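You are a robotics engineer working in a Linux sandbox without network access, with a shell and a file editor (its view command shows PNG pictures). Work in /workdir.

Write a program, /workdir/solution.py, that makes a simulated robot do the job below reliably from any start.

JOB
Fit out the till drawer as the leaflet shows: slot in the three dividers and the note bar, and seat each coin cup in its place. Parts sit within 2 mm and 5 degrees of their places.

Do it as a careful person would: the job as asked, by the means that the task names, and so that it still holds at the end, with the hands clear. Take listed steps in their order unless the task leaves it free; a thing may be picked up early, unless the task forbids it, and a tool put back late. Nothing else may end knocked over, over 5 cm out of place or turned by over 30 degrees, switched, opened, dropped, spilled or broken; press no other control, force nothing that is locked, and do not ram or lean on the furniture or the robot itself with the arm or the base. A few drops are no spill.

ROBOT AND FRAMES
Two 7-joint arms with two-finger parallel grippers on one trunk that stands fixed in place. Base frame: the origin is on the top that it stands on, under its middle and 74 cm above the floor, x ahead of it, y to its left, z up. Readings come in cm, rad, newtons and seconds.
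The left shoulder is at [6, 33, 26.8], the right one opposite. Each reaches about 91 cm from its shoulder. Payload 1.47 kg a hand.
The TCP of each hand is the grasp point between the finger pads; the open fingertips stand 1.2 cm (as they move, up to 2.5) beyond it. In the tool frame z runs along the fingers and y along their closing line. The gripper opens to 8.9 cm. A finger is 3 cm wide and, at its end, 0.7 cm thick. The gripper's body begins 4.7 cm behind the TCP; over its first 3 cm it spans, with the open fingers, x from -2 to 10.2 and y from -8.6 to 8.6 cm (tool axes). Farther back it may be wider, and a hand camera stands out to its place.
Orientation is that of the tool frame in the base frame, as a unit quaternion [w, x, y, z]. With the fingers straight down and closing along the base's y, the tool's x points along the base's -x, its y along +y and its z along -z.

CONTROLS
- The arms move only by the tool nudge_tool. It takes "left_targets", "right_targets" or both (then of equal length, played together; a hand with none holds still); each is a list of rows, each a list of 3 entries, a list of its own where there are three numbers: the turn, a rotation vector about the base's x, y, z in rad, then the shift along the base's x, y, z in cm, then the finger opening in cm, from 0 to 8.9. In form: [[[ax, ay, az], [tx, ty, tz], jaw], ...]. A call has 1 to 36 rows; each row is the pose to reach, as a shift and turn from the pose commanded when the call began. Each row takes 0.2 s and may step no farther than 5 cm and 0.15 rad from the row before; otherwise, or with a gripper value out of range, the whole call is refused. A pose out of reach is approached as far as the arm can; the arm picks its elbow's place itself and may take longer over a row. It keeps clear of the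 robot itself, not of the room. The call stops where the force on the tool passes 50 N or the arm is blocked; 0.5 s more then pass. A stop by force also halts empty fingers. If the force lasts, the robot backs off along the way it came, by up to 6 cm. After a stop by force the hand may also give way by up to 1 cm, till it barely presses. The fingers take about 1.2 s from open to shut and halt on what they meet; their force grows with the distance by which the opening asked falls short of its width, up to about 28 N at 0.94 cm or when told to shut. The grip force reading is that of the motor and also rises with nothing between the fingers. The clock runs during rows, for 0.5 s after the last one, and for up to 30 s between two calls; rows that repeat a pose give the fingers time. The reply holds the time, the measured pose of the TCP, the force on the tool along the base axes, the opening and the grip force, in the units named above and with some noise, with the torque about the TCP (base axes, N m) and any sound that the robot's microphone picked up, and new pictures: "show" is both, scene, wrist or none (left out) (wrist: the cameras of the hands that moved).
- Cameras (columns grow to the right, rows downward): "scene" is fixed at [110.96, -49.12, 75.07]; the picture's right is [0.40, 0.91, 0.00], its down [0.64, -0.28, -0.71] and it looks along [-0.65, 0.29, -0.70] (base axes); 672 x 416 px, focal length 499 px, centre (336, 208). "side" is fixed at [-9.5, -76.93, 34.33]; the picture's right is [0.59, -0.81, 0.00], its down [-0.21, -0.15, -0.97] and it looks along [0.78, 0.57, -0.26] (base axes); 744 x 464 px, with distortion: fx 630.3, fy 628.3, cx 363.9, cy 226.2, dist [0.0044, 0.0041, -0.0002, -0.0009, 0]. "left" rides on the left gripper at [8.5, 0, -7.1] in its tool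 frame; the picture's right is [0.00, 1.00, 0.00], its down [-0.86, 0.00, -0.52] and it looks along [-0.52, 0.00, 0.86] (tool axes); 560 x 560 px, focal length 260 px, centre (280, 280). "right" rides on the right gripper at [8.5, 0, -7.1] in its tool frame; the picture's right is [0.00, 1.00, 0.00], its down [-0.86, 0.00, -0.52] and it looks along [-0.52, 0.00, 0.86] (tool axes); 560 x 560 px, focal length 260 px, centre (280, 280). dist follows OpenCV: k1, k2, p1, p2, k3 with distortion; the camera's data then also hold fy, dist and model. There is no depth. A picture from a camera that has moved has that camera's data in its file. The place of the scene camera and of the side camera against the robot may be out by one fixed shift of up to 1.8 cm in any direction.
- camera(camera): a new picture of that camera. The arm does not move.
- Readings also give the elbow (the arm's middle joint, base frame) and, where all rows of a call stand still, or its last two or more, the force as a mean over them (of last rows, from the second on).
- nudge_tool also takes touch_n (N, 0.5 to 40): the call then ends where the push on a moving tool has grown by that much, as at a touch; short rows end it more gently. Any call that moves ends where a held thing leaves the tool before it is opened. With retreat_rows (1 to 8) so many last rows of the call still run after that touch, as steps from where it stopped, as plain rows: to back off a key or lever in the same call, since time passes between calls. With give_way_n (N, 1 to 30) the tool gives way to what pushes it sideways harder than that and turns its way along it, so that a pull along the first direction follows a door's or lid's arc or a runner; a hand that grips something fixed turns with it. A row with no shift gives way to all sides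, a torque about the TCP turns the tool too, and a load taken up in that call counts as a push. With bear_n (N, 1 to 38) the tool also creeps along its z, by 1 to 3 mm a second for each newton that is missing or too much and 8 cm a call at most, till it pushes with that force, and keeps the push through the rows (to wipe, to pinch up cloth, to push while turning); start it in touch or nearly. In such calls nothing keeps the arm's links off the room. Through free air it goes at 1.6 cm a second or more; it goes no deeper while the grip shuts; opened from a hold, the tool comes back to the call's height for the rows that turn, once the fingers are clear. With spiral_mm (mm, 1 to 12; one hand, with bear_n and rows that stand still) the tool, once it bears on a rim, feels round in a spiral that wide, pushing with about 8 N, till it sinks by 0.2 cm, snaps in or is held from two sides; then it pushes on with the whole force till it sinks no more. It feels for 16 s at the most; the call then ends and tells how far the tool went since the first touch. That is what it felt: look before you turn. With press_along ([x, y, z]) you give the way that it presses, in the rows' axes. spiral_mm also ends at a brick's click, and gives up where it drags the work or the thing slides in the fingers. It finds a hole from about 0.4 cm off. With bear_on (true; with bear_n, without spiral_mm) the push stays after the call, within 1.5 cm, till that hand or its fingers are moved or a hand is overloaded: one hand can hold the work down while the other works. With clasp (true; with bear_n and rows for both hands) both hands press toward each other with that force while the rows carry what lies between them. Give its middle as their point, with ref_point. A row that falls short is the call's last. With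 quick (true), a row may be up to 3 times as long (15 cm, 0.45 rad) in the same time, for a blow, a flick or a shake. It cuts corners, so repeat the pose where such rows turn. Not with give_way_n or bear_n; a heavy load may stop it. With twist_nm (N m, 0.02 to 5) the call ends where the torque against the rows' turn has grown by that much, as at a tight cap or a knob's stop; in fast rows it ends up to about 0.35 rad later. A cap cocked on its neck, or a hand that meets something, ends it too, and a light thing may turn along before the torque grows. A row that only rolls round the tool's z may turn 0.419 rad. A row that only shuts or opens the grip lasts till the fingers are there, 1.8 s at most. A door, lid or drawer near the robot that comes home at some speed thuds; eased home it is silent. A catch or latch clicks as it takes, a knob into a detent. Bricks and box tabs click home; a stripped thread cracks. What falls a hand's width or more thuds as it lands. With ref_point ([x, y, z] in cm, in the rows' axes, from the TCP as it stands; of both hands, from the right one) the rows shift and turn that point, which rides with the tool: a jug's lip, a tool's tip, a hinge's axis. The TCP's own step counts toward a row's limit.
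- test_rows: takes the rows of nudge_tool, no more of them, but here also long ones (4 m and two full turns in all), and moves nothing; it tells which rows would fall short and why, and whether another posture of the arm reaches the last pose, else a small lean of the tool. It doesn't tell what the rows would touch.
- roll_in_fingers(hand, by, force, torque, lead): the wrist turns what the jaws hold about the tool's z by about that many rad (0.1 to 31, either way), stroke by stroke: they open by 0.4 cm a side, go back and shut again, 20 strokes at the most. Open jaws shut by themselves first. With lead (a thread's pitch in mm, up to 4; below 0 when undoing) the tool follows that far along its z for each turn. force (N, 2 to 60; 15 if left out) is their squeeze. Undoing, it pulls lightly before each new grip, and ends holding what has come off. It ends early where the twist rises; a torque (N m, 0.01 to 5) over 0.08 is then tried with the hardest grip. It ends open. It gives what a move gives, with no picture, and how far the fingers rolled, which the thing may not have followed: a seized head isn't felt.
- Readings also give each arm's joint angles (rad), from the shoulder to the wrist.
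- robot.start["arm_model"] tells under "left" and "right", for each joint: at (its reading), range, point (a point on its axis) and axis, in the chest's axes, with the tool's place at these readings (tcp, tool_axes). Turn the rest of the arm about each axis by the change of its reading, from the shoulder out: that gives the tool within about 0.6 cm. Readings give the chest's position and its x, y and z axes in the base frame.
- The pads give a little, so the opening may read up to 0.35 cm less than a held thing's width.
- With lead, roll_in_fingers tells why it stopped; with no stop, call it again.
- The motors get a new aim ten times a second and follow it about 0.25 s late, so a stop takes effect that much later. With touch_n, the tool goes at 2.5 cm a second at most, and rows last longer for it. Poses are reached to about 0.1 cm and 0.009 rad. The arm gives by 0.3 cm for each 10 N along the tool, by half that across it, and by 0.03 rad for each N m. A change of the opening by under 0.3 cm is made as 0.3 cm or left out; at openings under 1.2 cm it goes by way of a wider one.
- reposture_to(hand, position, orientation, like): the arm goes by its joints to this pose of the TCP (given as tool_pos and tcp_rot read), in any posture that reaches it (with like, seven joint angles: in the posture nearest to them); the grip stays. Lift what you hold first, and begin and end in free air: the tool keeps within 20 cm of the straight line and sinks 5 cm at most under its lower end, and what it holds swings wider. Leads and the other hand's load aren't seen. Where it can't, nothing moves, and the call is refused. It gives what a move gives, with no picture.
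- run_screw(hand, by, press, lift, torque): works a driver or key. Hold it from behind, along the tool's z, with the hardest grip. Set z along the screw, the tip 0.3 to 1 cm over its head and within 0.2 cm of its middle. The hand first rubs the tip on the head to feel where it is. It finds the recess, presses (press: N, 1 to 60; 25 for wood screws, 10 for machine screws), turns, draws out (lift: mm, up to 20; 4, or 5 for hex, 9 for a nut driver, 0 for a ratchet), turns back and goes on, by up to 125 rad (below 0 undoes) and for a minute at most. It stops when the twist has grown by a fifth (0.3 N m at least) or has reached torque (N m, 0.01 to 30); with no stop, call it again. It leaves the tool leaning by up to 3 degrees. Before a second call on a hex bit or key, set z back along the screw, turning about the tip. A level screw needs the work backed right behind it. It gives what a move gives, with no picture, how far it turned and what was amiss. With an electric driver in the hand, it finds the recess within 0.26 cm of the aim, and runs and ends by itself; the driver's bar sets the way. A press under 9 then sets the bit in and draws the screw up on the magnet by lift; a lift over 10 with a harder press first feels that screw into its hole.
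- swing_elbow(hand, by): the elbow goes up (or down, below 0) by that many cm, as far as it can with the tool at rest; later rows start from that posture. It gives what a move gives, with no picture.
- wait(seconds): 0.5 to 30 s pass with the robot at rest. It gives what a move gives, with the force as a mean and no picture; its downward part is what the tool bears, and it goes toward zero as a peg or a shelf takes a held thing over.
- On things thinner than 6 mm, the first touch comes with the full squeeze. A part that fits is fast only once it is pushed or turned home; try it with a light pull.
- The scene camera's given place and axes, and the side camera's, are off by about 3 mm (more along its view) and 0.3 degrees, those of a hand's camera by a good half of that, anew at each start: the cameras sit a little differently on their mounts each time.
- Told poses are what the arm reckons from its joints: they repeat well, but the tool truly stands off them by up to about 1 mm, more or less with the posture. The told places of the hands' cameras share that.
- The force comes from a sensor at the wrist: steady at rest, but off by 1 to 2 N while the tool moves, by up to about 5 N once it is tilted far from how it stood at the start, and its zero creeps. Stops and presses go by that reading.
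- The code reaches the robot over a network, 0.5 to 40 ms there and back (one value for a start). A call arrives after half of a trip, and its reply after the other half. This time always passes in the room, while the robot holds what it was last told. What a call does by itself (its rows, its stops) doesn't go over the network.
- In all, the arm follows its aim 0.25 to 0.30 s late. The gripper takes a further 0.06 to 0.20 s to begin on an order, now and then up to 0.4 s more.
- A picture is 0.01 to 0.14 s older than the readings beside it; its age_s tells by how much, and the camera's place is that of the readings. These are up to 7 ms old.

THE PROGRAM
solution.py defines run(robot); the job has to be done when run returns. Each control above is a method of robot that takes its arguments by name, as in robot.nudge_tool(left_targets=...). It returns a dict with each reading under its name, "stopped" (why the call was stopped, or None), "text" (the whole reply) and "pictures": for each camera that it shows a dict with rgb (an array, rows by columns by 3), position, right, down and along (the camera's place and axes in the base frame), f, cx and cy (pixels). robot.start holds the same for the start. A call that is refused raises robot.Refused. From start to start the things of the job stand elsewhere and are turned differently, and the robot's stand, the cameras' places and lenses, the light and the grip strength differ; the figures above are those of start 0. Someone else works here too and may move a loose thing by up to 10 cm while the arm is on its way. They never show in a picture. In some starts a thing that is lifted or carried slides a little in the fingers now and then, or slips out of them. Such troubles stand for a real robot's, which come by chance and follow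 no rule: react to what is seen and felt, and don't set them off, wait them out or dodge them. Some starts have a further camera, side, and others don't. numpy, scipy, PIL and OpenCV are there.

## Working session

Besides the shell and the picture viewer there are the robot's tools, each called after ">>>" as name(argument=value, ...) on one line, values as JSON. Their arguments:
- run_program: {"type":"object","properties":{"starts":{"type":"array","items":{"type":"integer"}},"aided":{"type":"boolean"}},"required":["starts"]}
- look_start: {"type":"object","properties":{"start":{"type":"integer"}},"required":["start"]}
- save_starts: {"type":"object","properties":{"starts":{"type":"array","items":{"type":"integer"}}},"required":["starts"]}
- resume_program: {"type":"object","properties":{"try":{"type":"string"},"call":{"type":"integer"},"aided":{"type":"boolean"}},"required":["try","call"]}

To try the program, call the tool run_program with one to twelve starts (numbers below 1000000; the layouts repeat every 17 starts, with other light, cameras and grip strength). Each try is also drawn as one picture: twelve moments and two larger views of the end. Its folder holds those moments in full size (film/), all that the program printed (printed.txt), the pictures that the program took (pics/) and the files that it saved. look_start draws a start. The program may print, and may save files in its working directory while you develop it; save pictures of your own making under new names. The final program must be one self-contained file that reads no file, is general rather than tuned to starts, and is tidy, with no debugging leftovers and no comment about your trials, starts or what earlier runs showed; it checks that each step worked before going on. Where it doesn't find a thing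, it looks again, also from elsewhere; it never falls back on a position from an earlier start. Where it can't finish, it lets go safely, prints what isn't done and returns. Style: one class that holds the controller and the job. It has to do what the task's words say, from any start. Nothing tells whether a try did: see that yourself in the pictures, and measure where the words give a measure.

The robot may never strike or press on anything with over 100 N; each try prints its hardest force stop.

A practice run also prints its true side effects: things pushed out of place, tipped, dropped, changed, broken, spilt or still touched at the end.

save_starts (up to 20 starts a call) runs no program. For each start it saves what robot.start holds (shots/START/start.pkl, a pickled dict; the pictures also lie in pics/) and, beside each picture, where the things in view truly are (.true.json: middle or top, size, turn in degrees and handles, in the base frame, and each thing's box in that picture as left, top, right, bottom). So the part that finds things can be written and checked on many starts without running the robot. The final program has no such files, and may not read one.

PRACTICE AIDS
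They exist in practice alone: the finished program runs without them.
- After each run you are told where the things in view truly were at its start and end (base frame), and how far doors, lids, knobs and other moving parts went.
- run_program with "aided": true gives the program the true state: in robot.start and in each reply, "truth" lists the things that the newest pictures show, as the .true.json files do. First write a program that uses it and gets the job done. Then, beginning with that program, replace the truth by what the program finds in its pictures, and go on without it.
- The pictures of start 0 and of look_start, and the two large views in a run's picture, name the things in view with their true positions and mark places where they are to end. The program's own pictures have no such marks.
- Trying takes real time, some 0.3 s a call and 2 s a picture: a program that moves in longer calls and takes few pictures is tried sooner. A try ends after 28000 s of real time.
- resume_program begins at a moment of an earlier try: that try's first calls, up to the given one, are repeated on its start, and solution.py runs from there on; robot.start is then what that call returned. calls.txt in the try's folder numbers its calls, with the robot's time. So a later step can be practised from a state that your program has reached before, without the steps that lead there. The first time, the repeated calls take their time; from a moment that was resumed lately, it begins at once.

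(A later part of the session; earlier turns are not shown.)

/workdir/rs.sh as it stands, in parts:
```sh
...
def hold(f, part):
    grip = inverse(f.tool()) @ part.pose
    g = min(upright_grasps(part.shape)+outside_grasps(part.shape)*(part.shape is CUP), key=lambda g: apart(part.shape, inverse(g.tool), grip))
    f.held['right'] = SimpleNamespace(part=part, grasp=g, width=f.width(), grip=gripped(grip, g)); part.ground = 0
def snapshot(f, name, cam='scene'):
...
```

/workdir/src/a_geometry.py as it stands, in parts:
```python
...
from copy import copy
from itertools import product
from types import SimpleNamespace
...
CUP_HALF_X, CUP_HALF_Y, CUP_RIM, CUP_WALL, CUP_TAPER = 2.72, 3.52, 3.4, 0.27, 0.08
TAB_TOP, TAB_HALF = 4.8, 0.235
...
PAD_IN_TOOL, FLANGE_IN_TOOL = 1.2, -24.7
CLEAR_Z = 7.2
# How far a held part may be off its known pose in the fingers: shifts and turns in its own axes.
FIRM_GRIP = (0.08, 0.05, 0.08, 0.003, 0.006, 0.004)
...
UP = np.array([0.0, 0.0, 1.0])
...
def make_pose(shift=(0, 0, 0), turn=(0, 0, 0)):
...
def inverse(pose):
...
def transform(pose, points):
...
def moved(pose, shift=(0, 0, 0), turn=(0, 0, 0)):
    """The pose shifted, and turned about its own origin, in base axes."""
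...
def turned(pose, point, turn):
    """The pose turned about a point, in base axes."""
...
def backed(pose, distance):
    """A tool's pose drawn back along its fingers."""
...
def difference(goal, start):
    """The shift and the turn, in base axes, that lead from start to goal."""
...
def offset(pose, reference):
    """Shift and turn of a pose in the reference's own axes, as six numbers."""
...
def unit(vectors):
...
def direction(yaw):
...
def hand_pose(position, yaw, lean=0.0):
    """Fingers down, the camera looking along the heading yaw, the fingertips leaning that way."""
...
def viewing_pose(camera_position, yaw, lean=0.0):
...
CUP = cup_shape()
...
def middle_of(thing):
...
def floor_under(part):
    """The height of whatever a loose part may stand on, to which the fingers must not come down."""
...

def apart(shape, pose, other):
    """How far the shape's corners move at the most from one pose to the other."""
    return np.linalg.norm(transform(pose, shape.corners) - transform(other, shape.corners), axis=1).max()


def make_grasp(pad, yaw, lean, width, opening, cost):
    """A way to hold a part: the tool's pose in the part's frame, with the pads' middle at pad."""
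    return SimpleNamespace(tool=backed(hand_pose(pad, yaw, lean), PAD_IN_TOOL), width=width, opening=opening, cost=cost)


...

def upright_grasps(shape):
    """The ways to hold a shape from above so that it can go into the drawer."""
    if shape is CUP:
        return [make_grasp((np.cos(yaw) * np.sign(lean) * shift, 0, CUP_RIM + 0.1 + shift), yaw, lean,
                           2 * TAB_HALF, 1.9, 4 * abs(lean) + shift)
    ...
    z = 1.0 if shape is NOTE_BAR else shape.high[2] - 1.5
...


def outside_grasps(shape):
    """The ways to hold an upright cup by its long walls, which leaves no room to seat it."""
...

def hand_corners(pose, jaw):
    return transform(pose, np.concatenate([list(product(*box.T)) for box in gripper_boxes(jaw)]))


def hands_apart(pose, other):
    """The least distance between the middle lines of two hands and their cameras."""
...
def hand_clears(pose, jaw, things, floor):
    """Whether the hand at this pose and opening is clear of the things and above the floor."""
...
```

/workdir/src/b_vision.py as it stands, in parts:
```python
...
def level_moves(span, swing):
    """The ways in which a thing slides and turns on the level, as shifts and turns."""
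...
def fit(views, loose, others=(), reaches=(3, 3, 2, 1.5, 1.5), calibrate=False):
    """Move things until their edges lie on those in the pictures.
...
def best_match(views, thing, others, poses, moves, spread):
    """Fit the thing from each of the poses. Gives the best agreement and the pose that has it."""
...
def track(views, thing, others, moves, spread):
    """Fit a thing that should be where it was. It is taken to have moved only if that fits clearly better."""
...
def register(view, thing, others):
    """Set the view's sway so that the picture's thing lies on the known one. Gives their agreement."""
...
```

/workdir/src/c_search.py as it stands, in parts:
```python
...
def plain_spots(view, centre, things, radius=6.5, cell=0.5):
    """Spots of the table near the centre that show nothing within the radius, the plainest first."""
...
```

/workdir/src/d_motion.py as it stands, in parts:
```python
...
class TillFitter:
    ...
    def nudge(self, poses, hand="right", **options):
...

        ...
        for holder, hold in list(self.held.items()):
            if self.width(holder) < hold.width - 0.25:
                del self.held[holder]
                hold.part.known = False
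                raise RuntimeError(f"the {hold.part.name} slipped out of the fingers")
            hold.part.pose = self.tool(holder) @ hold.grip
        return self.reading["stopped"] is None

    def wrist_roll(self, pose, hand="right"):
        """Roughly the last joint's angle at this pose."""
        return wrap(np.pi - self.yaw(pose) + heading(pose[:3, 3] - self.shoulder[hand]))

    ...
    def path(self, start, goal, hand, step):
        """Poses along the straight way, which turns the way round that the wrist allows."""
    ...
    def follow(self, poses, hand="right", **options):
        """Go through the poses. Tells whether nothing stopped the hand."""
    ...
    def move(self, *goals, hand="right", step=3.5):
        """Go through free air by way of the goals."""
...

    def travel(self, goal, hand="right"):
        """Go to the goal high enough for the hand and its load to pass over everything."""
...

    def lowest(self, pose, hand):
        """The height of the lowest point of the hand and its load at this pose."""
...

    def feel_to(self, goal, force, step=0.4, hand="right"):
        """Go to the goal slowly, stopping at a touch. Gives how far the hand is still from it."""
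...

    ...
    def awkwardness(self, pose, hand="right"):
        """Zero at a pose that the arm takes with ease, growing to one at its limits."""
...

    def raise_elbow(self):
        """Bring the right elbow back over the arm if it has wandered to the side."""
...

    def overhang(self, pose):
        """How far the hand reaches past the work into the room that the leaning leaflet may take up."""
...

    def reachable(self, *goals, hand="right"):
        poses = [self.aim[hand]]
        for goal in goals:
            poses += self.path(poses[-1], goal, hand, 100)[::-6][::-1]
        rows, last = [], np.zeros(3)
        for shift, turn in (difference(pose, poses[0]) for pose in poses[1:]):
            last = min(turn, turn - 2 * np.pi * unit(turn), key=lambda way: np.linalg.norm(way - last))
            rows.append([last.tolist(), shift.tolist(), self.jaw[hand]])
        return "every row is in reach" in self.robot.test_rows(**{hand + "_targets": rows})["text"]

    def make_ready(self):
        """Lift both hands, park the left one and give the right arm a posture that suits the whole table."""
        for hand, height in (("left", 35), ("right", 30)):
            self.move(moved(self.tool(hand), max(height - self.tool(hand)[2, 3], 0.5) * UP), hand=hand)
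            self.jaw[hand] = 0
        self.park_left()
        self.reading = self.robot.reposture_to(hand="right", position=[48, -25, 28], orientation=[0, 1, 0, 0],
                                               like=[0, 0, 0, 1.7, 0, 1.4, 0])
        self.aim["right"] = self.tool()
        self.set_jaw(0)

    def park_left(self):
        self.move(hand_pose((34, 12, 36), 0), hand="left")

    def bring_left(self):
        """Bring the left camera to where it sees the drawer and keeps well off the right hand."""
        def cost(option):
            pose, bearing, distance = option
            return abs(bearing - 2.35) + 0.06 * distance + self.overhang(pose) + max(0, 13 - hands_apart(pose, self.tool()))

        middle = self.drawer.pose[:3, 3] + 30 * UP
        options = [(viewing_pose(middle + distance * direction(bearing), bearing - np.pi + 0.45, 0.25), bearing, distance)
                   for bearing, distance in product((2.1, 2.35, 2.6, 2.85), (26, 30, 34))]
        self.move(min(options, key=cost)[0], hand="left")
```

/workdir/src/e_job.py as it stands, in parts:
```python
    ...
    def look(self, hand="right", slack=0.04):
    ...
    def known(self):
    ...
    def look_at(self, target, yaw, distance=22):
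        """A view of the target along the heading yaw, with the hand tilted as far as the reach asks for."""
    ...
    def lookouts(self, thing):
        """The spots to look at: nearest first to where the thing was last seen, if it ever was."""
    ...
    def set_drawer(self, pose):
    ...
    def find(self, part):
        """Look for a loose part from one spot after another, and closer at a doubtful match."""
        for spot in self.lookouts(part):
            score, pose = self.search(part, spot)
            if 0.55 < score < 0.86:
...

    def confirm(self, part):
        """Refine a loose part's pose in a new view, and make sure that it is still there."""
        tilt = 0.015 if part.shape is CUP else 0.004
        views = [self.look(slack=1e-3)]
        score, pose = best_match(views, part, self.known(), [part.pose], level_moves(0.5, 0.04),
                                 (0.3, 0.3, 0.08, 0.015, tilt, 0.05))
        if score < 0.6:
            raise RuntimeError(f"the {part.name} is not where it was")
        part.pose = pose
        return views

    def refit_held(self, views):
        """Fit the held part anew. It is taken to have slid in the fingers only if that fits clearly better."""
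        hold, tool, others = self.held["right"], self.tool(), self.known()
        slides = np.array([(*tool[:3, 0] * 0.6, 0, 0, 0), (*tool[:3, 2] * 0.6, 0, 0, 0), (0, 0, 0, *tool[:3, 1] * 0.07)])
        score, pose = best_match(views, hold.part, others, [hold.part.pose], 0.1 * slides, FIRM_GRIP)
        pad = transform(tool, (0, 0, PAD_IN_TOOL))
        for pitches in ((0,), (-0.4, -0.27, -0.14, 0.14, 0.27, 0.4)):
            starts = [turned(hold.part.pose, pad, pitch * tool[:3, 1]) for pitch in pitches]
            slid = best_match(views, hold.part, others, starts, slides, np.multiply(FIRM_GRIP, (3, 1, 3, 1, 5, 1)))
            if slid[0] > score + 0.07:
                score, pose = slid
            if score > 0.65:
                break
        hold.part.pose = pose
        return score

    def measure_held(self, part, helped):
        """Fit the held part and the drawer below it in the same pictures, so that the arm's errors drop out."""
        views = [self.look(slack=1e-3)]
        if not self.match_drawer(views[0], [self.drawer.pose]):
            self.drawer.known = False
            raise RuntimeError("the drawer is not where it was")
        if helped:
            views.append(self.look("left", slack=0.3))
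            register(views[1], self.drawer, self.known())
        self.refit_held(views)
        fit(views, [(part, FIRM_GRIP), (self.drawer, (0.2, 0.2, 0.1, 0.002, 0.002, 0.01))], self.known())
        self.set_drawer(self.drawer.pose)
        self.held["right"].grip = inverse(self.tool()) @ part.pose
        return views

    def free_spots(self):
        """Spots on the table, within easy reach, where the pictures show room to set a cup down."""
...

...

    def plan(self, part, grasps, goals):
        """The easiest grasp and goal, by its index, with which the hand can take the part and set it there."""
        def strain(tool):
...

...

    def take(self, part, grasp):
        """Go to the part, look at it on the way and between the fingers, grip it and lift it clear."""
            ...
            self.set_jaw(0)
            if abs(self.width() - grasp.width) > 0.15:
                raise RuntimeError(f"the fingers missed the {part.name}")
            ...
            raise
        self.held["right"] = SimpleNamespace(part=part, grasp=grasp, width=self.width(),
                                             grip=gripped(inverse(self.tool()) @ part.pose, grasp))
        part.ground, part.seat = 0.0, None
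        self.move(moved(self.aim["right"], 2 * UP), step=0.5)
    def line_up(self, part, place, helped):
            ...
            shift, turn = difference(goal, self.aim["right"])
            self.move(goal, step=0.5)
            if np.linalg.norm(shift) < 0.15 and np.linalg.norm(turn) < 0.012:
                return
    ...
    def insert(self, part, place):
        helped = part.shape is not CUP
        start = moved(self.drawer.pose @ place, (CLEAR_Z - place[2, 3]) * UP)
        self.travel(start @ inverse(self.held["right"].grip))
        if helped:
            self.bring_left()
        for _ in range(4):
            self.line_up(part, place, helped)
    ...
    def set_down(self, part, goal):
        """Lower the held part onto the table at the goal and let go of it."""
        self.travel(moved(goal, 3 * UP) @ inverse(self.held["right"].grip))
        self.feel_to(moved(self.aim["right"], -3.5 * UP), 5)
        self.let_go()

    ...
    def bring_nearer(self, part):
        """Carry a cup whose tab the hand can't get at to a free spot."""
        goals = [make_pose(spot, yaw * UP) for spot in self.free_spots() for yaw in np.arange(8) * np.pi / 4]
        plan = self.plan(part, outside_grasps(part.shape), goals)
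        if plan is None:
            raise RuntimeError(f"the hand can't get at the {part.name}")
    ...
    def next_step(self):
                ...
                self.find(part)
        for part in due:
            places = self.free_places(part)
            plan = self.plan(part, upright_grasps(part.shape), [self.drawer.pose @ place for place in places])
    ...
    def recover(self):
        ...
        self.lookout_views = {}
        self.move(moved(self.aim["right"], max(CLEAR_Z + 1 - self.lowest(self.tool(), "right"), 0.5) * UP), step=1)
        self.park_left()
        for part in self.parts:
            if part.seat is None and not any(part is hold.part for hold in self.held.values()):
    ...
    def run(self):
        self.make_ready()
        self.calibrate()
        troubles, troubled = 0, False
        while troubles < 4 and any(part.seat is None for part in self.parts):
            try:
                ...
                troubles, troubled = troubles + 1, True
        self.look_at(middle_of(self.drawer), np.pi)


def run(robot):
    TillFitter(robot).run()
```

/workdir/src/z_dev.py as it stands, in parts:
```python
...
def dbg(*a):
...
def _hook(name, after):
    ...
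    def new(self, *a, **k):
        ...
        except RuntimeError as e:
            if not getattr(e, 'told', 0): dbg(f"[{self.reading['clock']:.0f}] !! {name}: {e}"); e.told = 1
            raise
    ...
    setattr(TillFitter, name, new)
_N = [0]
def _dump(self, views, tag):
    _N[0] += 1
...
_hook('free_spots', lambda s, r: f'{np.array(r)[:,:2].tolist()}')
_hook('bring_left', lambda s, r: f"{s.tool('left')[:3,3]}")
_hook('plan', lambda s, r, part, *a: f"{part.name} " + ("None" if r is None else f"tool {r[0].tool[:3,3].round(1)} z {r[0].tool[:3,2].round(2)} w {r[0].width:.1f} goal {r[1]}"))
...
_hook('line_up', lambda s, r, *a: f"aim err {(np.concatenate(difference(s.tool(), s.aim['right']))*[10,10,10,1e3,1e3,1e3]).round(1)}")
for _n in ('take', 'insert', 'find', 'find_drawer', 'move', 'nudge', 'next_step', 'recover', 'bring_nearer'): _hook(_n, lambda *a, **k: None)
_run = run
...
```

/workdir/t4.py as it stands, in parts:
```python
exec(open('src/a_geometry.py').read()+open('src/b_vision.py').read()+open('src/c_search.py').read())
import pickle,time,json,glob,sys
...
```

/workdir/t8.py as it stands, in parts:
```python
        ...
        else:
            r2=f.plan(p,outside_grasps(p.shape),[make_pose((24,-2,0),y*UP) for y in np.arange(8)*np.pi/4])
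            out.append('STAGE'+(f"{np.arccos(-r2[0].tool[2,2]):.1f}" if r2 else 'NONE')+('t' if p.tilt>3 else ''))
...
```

```bash
cd /workdir; python - <<'EOF'
p='src/a_geometry.py'; s=open(p).read()
a=s.index("def make_grasp"); b=s.index("def hand_corners")
s=s[:a]+'''def pinches(axis, pads, width, openings):
    """The ways to close the jaws along one of a part's axes, from all round it, with the pads' middle at a pad.

    Each has the tool's pose in the part's frame. Later pads and openings count as second best.
    """
    closing, across = np.eye(3)[axis], np.eye(3)[[axis - 2, axis - 1]]
    grasps = []
    for (rank, pad), (tight, opening) in product(enumerate(pads), enumerate(openings)):
        for side, angle in product((1, -1), np.arange(64) * np.pi / 32):
            tool, along = make_pose(pad), np.array([np.cos(angle), np.sin(angle)]) @ across
            tool[:3, :3] = np.stack([np.cross(side * closing, along), side * closing, along], 1)
            grasps.append(SimpleNamespace(tool=backed(tool, PAD_IN_TOOL), width=width, opening=opening,
                                          cost=0.25 * rank + 0.6 * tight))
    return grasps


def seating_grasps(shape):
    """The ways to hold a shape so that it can go into the drawer."""
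    if shape is CUP:
        pads = [(x, 0, CUP_RIM + 0.1 + abs(x)) for x in (0, -0.4, 0.4)]
        return [grasp for grasp in pinches(1, pads, 2 * TAB_HALF, [1.9]) if grasp.tool[2, 2] < -0.7]
    width, z = 2 * shape.high[1], max(shape.high[2] - 1.5, 1.0)
    pads = [(x, 0, z + rise) for x in (0, -1.2, 1.2, -2.4, 2.4, -4, 4) for rise in (0, 0.3)]
    return [grasp for grasp in pinches(1, pads, width, [width + 1.8]) if grasp.tool[2, 2] < -0.87]


def cup_grasps():
    """The ways to hold a cup by its outside, however it lies."""
    grasps = []
    for axis, half in enumerate((CUP_HALF_X, CUP_HALF_Y)):
        pads = [np.roll((0, shift), axis).tolist() + [z] for shift in (0, -1.5, 1.5) for z in (1.9, 2.4, 1.2)]
        grasps += pinches(axis, pads, 2 * half - 0.08, [2 * half + 1.8, 2 * half + 1.0])
    return grasps


def gripped(grip, grasp):
    """The part's pose in the tool frame as the pads force it: it can only slide and turn between them."""
    slide = offset(inverse(grip), grasp.tool) * (1, 0, 1, 0, 1, 0)
    return inverse(grasp.tool @ make_pose(slide[:3], slide[3:]))


def lean_of(pose):
    """How far a tool's fingers point away from straight down."""
    return np.arccos(np.clip(-pose[2, 2], -1, 1))


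'''+s[b:]
s=s.replace("CLEAR_Z = 7.2\n","CLEAR_Z, CARRY_Z = 7.2, 9.5\n")
open(p,'w').write(s)

p='src/d_motion.py'; s=open(p).read()
s=s.replace('''            if self.width(holder) < hold.width - 0.25:
                del self.held[holder]
                hold.part.known = False
                raise RuntimeError(f"the {hold.part.name} slipped out of the fingers")
            hold.part.pose = self.tool(holder) @ hold.grip
''','''            hold.part.pose = self.tool(holder) @ hold.grip
            if self.width(holder) < 0.7 * hold.width:
                del self.held[holder]
                hold.part.known = False
                raise RuntimeError(f"the {hold.part.name} slipped out of the fingers")
''')
a=s.index("    def travel"); b=s.index("    def feel_to")
s=s[:a]+'''    def route(self, start, goal, load):
        """Poses that lead to the goal high enough for the right hand and its load to pass over everything.

        load is the corners, in the tool frame, of what the hand carries. That turns only once it is under way.
        """
        def shortfall(pose):
            low = CLEAR_Z - hand_corners(pose, self.width())[:, 2].min()
            return max([low, *(CARRY_Z - transform(pose, load)[:, 2])])

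        if max(shortfall(start), shortfall(goal)) < -2:
            above = [start, goal]
        else:
            height = max(pose[2, 3] + max(shortfall(pose), 0) for pose in (start, goal))
            above = [moved(pose, (height - pose[2, 3]) * UP) for pose in (start, goal)]
        if len(load):
            above.insert(1, moved(above[0], 0.25 * difference(*above[::-1])[0]))
        return [*above, goal]

    def travel(self, goal):
        hold = self.held.get("right")
        load = transform(hold.grip, hold.part.shape.corners) if hold else np.zeros((0, 3))
        self.move(*self.route(self.aim["right"], goal, load))

'''+s[b:]
a=s.index("    def raise_elbow"); b=s.index("    def overhang")
s=s[:a]+s[b:]
a=s.index("    def reachable"); 
s=s[:a]+'''    def reachable(self, *goals, hand="right"):
        """Whether the arm can go by way of the goals without swinging toward the leaflet between them."""
        poses = [self.aim[hand]]
        for goal in goals:
            poses += self.path(poses[-1], goal, hand, 100)[::-5][::-1]
        if max(map(self.overhang, poses)) > max(map(self.overhang, (poses[0], *goals))) + 2:
            return False
        rows, last = [], np.zeros(3)
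        for shift, turn in (difference(pose, poses[0]) for pose in poses[1:]):
            last = min(turn, turn - 2 * np.pi * unit(turn), key=lambda way: np.linalg.norm(way - last))
            rows.append([last.tolist(), shift.tolist(), self.jaw[hand]])
        return "every row is in reach" in self.robot.test_rows(**{hand + "_targets": rows})["text"]

    def rise(self, height, hand="right"):
        """Lift the hand to the height, or as far as it gets."""
        start = self.aim[hand]
        self.follow(self.path(start, moved(start, max(height - start[2, 3], 0.1) * UP), hand, 2.5), hand)

    def untwist(self):
        """Give the right arm the posture that suits the whole table, if it has strayed from it."""
        joints = self.reading["right_joint angles"]
        if abs(joints[2]) > 0.7 or abs(joints[4]) > 1.3 or joints[5] < 0 or \\
                abs(joints[6] - self.wrist_roll(self.tool())) > 1:
            self.rise(27)
            self.reading = self.robot.reposture_to(hand="right", position=[48, -25, 28], orientation=[0, 1, 0, 0],
                                                   like=[0, 0, 0, 1.7, 0, 1.4, 0])
            self.aim["right"] = self.tool()

    def park_left(self):
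        self.jaw["left"] = 0
        self.move(hand_pose((34, 12, 36), 0), hand="left")

    def bring_left(self):
        """Bring the left camera to where it sees the drawer and keeps off the right hand. Tells whether it could."""
        def cost(option):
            pose, bearing, distance = option
            crowding = max(0, 17 - hands_apart(pose, self.tool()))
            return abs(bearing - 2.35) + 0.06 * distance + self.overhang(pose) + 0.3 * crowding

        middle = self.drawer.pose[:3, 3] + 30 * UP
        options = [(viewing_pose(middle + far * direction(bearing), bearing - np.pi + 0.45, 0.25), bearing, far)
                   for bearing, far in product((2.1, 2.35, 2.6, 2.85), (26, 30, 34, 38))]
        for pose, *_ in sorted(options, key=cost):
            if self.reachable(moved(pose, 2 * unit(middle - pose[:3, 3])), pose, hand="left"):
                self.move(pose, hand="left")
                return True
        return False

'''
open(p,'w').write(s)

p='src/e_job.py'; s=open(p).read()
# drawer tracking
a=s.index("    def confirm(self"); b=s.index("    def free_spots")
s=s[:a]+'''    def confirm(self, part):
        """Refine a loose part's pose in a new view, and make sure that it is still there."""
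        tilt = 0.015 if part.shape is CUP else 0.004
        views = [self.look(slack=1e-3)]
        score, pose = track(views, part, self.known(), level_moves(0.6, 0.05), (0.2, 0.2, 0.08, 0.015, tilt, 0.03))
        if score < 0.6:
            raise RuntimeError(f"the {part.name} is not where it was")
        part.pose = pose
        return views

    def refit_held(self, views, hand="right"):
        """Fit the held part anew, and look farther for it where it has slid in the fingers."""
        hold, tool, others = self.held[hand], self.tool(hand), self.known()
        part, pad = hold.part, transform(tool, (0, 0, PAD_IN_TOOL))
        slides = np.array([(*tool[:3, 0] * 0.6, 0, 0, 0), (*tool[:3, 2] * 0.6, 0, 0, 0), (0, 0, 0, *tool[:3, 1] * 0.07)])
        part.pose = tool @ hold.first_grip
        score, pose = track(views, part, others, slides, FIRM_GRIP)
        if score < 0.65:
            starts = [moved(turned(part.pose, pad, pitch * tool[:3, 1]), -sag * UP)
                      for pitch, sag in product(np.arange(-4, 5) * 0.13, (0, 1, 2))]
            slid = best_match(views, part, others, starts, slides, np.multiply(FIRM_GRIP, (3, 1, 3, 1, 5, 1)))
            score, pose = slid if slid[0] > score + 0.15 else (score, pose)
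        if apart(part.shape, pose, part.pose) > 0.3:
            hold.first_grip = gripped(inverse(tool) @ pose, hold.grasp)
        part.pose, hold.grip = pose, inverse(tool) @ pose
        return score

    def measure_held(self, part, helped):
        """Fit the held part and the drawer below it in the same pictures, so that the arm's errors drop out."""
        views = [self.look(slack=1e-3)]
        score, pose = track(views, self.drawer, self.known(), level_moves(0.7, 0.03), (0.2, 0.2, 0.1, 0.002, 0.002, 0.01))
        if score < 0.55:
            raise RuntimeError("the drawer is not where it was")
        self.set_drawer(pose)
        if helped:
            views.append(self.look("left", slack=0.3))
            if register(views[1], self.drawer, self.known()) < 0.6:
                views.pop()
        if self.refit_held(views) < 0.45:
            raise RuntimeError(f"the {part.name} can't be made out in the fingers")
        fit(views, [(part, FIRM_GRIP), (self.drawer, (0.2, 0.2, 0.1, 0.002, 0.002, 0.01))], self.known())
        self.set_drawer(self.drawer.pose)
        self.held["right"].grip = inverse(self.tool()) @ part.pose
        return views

'''+s[b:]
a=s.index("    def plan(self"); b=s.index("    def take(self")
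s=s[:a]+'''    def strain(self, tool):
        """How unwelcome a pose of the right hand is, near the table; infinite where it is out of the question."""
        if lean_of(tool) > 0.9:
            return np.inf
        worst = max(self.awkwardness(pose) for pose in (tool, backed(tool, 5)))
        return 2 * lean_of(tool) + 3 * worst ** 2 + self.overhang(tool) if worst < 1 else np.inf

    def plan(self, part, grasps, goals):
        """The easiest grasp and goal, by its index, with which the hand can take the part and set it there."""
        others = [thing for thing in self.known() if thing is not part]
        takes = [(grasp.cost + self.strain(part.pose @ grasp.tool), grasp) for grasp in grasps]
        takes = ((cost, grasp) for cost, grasp in sorted(takes, key=lambda take: take[0]) if np.isfinite(cost) and all(
            hand_clears(backed(part.pose @ grasp.tool, back), grasp.opening, [part, *others], floor_under(part) + 0.1)
            for back in (0, 1.5, 3)))
        options = [(cost + self.strain(goal @ grasp.tool), index, grasp)
                   for cost, grasp in islice(takes, 120) for index, goal in enumerate(goals)]
        options = ((index, grasp) for cost, index, grasp in sorted(options, key=lambda option: option[0])
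                   if np.isfinite(cost) and all(hand_clears(moved(goals[index] @ grasp.tool, rise * UP),
                                                            grasp.width + 1.2, others, 0.1) for rise in (0, 1.5, 3)))
        for index, grasp in islice(options, 15):
            take, put = part.pose @ grasp.tool, goals[index] @ grasp.tool
            load = transform(inverse(grasp.tool), part.shape.corners)
            if self.reachable(backed(take, 7), take, *self.route(take, put, load)):
                return grasp, index
        return None

'''+s[b:]
s=s.replace('''            if abs(self.width() - grasp.width) > 0.15:''','''            if abs(self.width() - grasp.width) > 0.12 + 0.05 * grasp.width:''')
s=s.replace('''        self.held["right"] = SimpleNamespace(part=part, grasp=grasp, width=self.width(),
                                             grip=gripped(inverse(self.tool()) @ part.pose, grasp))
''','''        grip = gripped(inverse(self.tool()) @ part.pose, grasp)
        self.held["right"] = SimpleNamespace(part=part, grasp=grasp, width=self.width(), grip=grip, first_grip=grip)
''')
s=s.replace('''            self.move(goal, step=0.5)
            if np.linalg.norm(shift)''','''            self.feel_to(goal, 6, step=0.5)
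            if np.linalg.norm(shift)''')
s=s.replace('''        helped = part.shape is not CUP
        start = moved(self.drawer.pose @ place, (CLEAR_Z - place[2, 3]) * UP)
        self.travel(start @ inverse(self.held["right"].grip))
        if helped:
            self.bring_left()
''','''        start = moved(self.drawer.pose @ place, (CARRY_Z - place[2, 3]) * UP)
        self.travel(start @ inverse(self.held["right"].grip))
        helped = part.shape is not CUP and self.bring_left()
''')
s=s.replace('''        self.travel(moved(goal, 3 * UP) @ inverse(self.held["right"].grip))
        self.feel_to(moved(self.aim["right"], -3.5 * UP), 5)
''','''        self.travel(moved(goal, 5 * UP) @ inverse(self.held["right"].grip))
        self.refit_held([self.look(slack=1e-3)])
        self.feel_to(moved(goal, -0.4 * UP) @ inverse(self.held["right"].grip), 6)
''')
s=s.replace('''        goals = [make_pose(spot, yaw * UP) for spot in self.free_spots() for yaw in np.arange(8) * np.pi / 4]
        plan = self.plan(part, outside_grasps(part.shape), goals)
''','''        spot = self.free_spots()[0]
        self.untwist()
        tilts = [make_pose()] + [make_pose(turn=0.3 * direction(yaw)) for yaw in np.arange(4) * np.pi / 2]
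        for rests in (tilts[:1], tilts[1:]):
            goals = [grounded(CUP, make_pose(spot, yaw * UP) @ rest) for rest in rests for yaw in np.arange(8) * np.pi / 4]
            plan = self.plan(part, cup_grasps(), goals)
            if plan:
                break
''')
s=s.replace("upright_grasps(","seating_grasps(")
s=s.replace('''        for part in due:
            places''','''        self.untwist()
        for part in due:
            places''')
s=s.replace('''        self.move(moved(self.aim["right"], max(CLEAR_Z + 1 - self.lowest(self.tool(), "right"), 0.5) * UP), step=1)
        self.park_left()
''','''        self.rise(15)
        self.park_left()
        self.untwist()
''')
s=s.replace('''        self.make_ready()
''','''        self.rise(35, "left")
        self.jaw["right"] = 0
        self.rise(30)
        self.park_left()
        self.untwist()
''')
s=s.replace("        self.look_at(middle_of(self.drawer), np.pi)\n\n\ndef run","        self.untwist()\n        self.look_at(middle_of(self.drawer), np.pi)\n\n\ndef run")
s=s.replace("while troubles < 4 and","while troubles < 3 and")
s=s.replace("        for spot in self.lookouts(part):\n            score, pose = self.search","        for spot in self.lookouts(part)[:3]:\n            score, pose = self.search")
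open(p,'w').write(s)

p='src/a_geometry.py'; s=open(p).read()
s=s.replace("from itertools import product","from itertools import islice, product")
s=s.replace('''def apart(shape''','''def grounded(shape, pose, z=0.0):
    """The pose raised or lowered till the shape's lowest point is at the height z."""
    return moved(pose, (z - transform(pose, shape.dots)[:, 2].min()) * UP)


def apart(shape''')
open(p,'w').write(s)

p='src/z_dev.py'; s=open(p).read()
s=s.replace('''dbg(f"[{self.reading['clock']:.0f}] !! {name}: {e}"); e.told = 1''','''dbg(f"[{self.reading['clock']:.0f}] !! {name}: {e} | {self.reading['stopped']} w {self.width()} {self.tool()[:3,3]} {self.reading['right_joint angles']} {_dump(self, _LAST[-2:], 'drawer')}"); e.told = 1''')
s=s.replace("_N = [0]\n","_N = [0]; _LAST = []\n")
s=s.replace("for _n in (","_hook('look', lambda s, r, *a, **k: _LAST.__setitem__(slice(None), _LAST[-1:] + [r]))\n_hook('travel', lambda s, r, goal: f\"{goal[:3,3].round(0)} {np.round(s.reading['right_joint angles'],1)} roll {s.wrist_roll(goal):.1f}\")\n_ps = plain_spots\ndef plain_spots(view, centre, *a):\n    r = _ps(view, centre, *a); dbg('plain', centre, [(round(float(x),1), p[:2].tolist()) for x,p in r if p[0]>15 and -34<p[1]<3][:3]); return r\nfor _n in (")
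s=s.replace('''_hook('bring_left', lambda s, r: f"{s.tool('left')[:3,3]}")''','''_hook('bring_left', lambda s, r: f"{r} {s.tool('left')[:3,3]} apart {hands_apart(s.tool(), s.tool('left')):.1f}")''')
open(p,'w').write(s)
EOF
sed -i 's/upright_grasps(part.shape)+outside_grasps(part.shape)\*(part.shape is CUP)/seating_grasps(part.shape)+cup_grasps()*(part.shape is CUP)/; s/grip=gripped(grip, g))/grip=gripped(grip, g), first_grip=gripped(grip, g))/' rs.sh
sed -i 's/upright_grasps/seating_grasps/; s/outside_grasps(p.shape)/cup_grasps()/' t8.py t9.py; ./build.sh; python t8.py
```

```text
1251 solution.py
0 ['0/-0.2', '-0/0.0', '0/-0.4', '-0/0.0', '-1/0.6', '0/-0.1', 'STAGE0.4'] 5
1 ['0/-0.2', '-0/0.0', '1/-0.5', '-0/0.0', 'STAGE0.5', '0/-0.2t', '-0/0.1'] 5
2 ['0/-0.2', '-0/0.0', '1/-0.5', '-0/0.0', '1/-0.6', '-0/0.0t', 'STAGE0.4'] 5
3 ['0/-0.2', '-0/0.0', '1/-0.5', '-0/0.0', '-0/0.2t', '0/-0.1', '1/-0.6t'] 3
4 ['0/-0.3', '-0/0.1', '0/-0.4', '-0/0.0', '-1/0.6', 'STAGE0.4', '-0/0.2'] 5
5 ['0/-0.1', '-0/0.0', '0/-0.3', '-0/0.0', '-0/0.3', '0/-0.2', '0/-0.2'] 4
6 ['0/-0.2', '-0/0.0', '0/-0.4', '-0/0.0', '1/-0.6', '0/-0.2', '0/-0.3'] 3
7 ['0/-0.4', '-0/0.0', '1/-0.5', '-0/0.0', '-0/0.2', '-0/0.2', '-0/0.2'] 4
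9 ['0/-0.1', '-0/0.0', '0/-0.3', '-0/0.0', '-0/0.1', '0/-0.1', '-1/0.6'] 4
10 ['0/-0.2', '-0/0.0', '0/-0.3', '-0/0.0', '1/-0.6t', '-0/0.0t', '-1/0.6'] 5
11 ['0/-0.2', '-0/0.0', '0/-0.4', '-0/0.0', 'STAGE0.8t', '-0/0.0t', 'STAGE0.4'] 6
12 ['0/-0.2', '-0/0.0', '0/-0.3', '-0/0.0', 'STAGE0.6', '0/-0.2', '-0/0.1'] 3
13 ['0/-0.2', '-0/0.0', '0/-0.3', '-0/0.0', 'STAGE0.9', '-0/0.0', '1/-0.5'] 4
14 ['0/-0.2', '-0/0.0', '1/-0.5', '-0/0.0', '1/-0.5', '-0/0.0t', 'STAGE0.5'] 4
15 ['0/-0.4', '-0/0.0', '2/-0.4', '-0/0.0', 'STAGE0.9t', '0/-0.2', '0/-0.1'] 3
16 ['0/-0.2', '-0/0.0', '0/-0.4', '-0/0.0', '0/-0.3', '-0/0.4', '-0/0.1'] 3
```

```bash
cd /workdir; ls; wc -l src/*.py solution.py
```

```text
base.py
build.sh
dc.py
dd.py
drawers.pkl
ls_truth.py
mont.py
pics
rs.sh
runs
shots
solution.py
src
start0
sv.py
t1.py
t2.py
t3.py
t4.py
t5.py
t6.py
t7.py
t8.py
t9.py
tl.py
v
   339 src/a_geometry.py
   215 src/b_vision.py
   120 src/c_search.py
   171 src/d_motion.py
   348 src/e_job.py
    58 src/z_dev.py
  1251 solution.py
  2502 total
```

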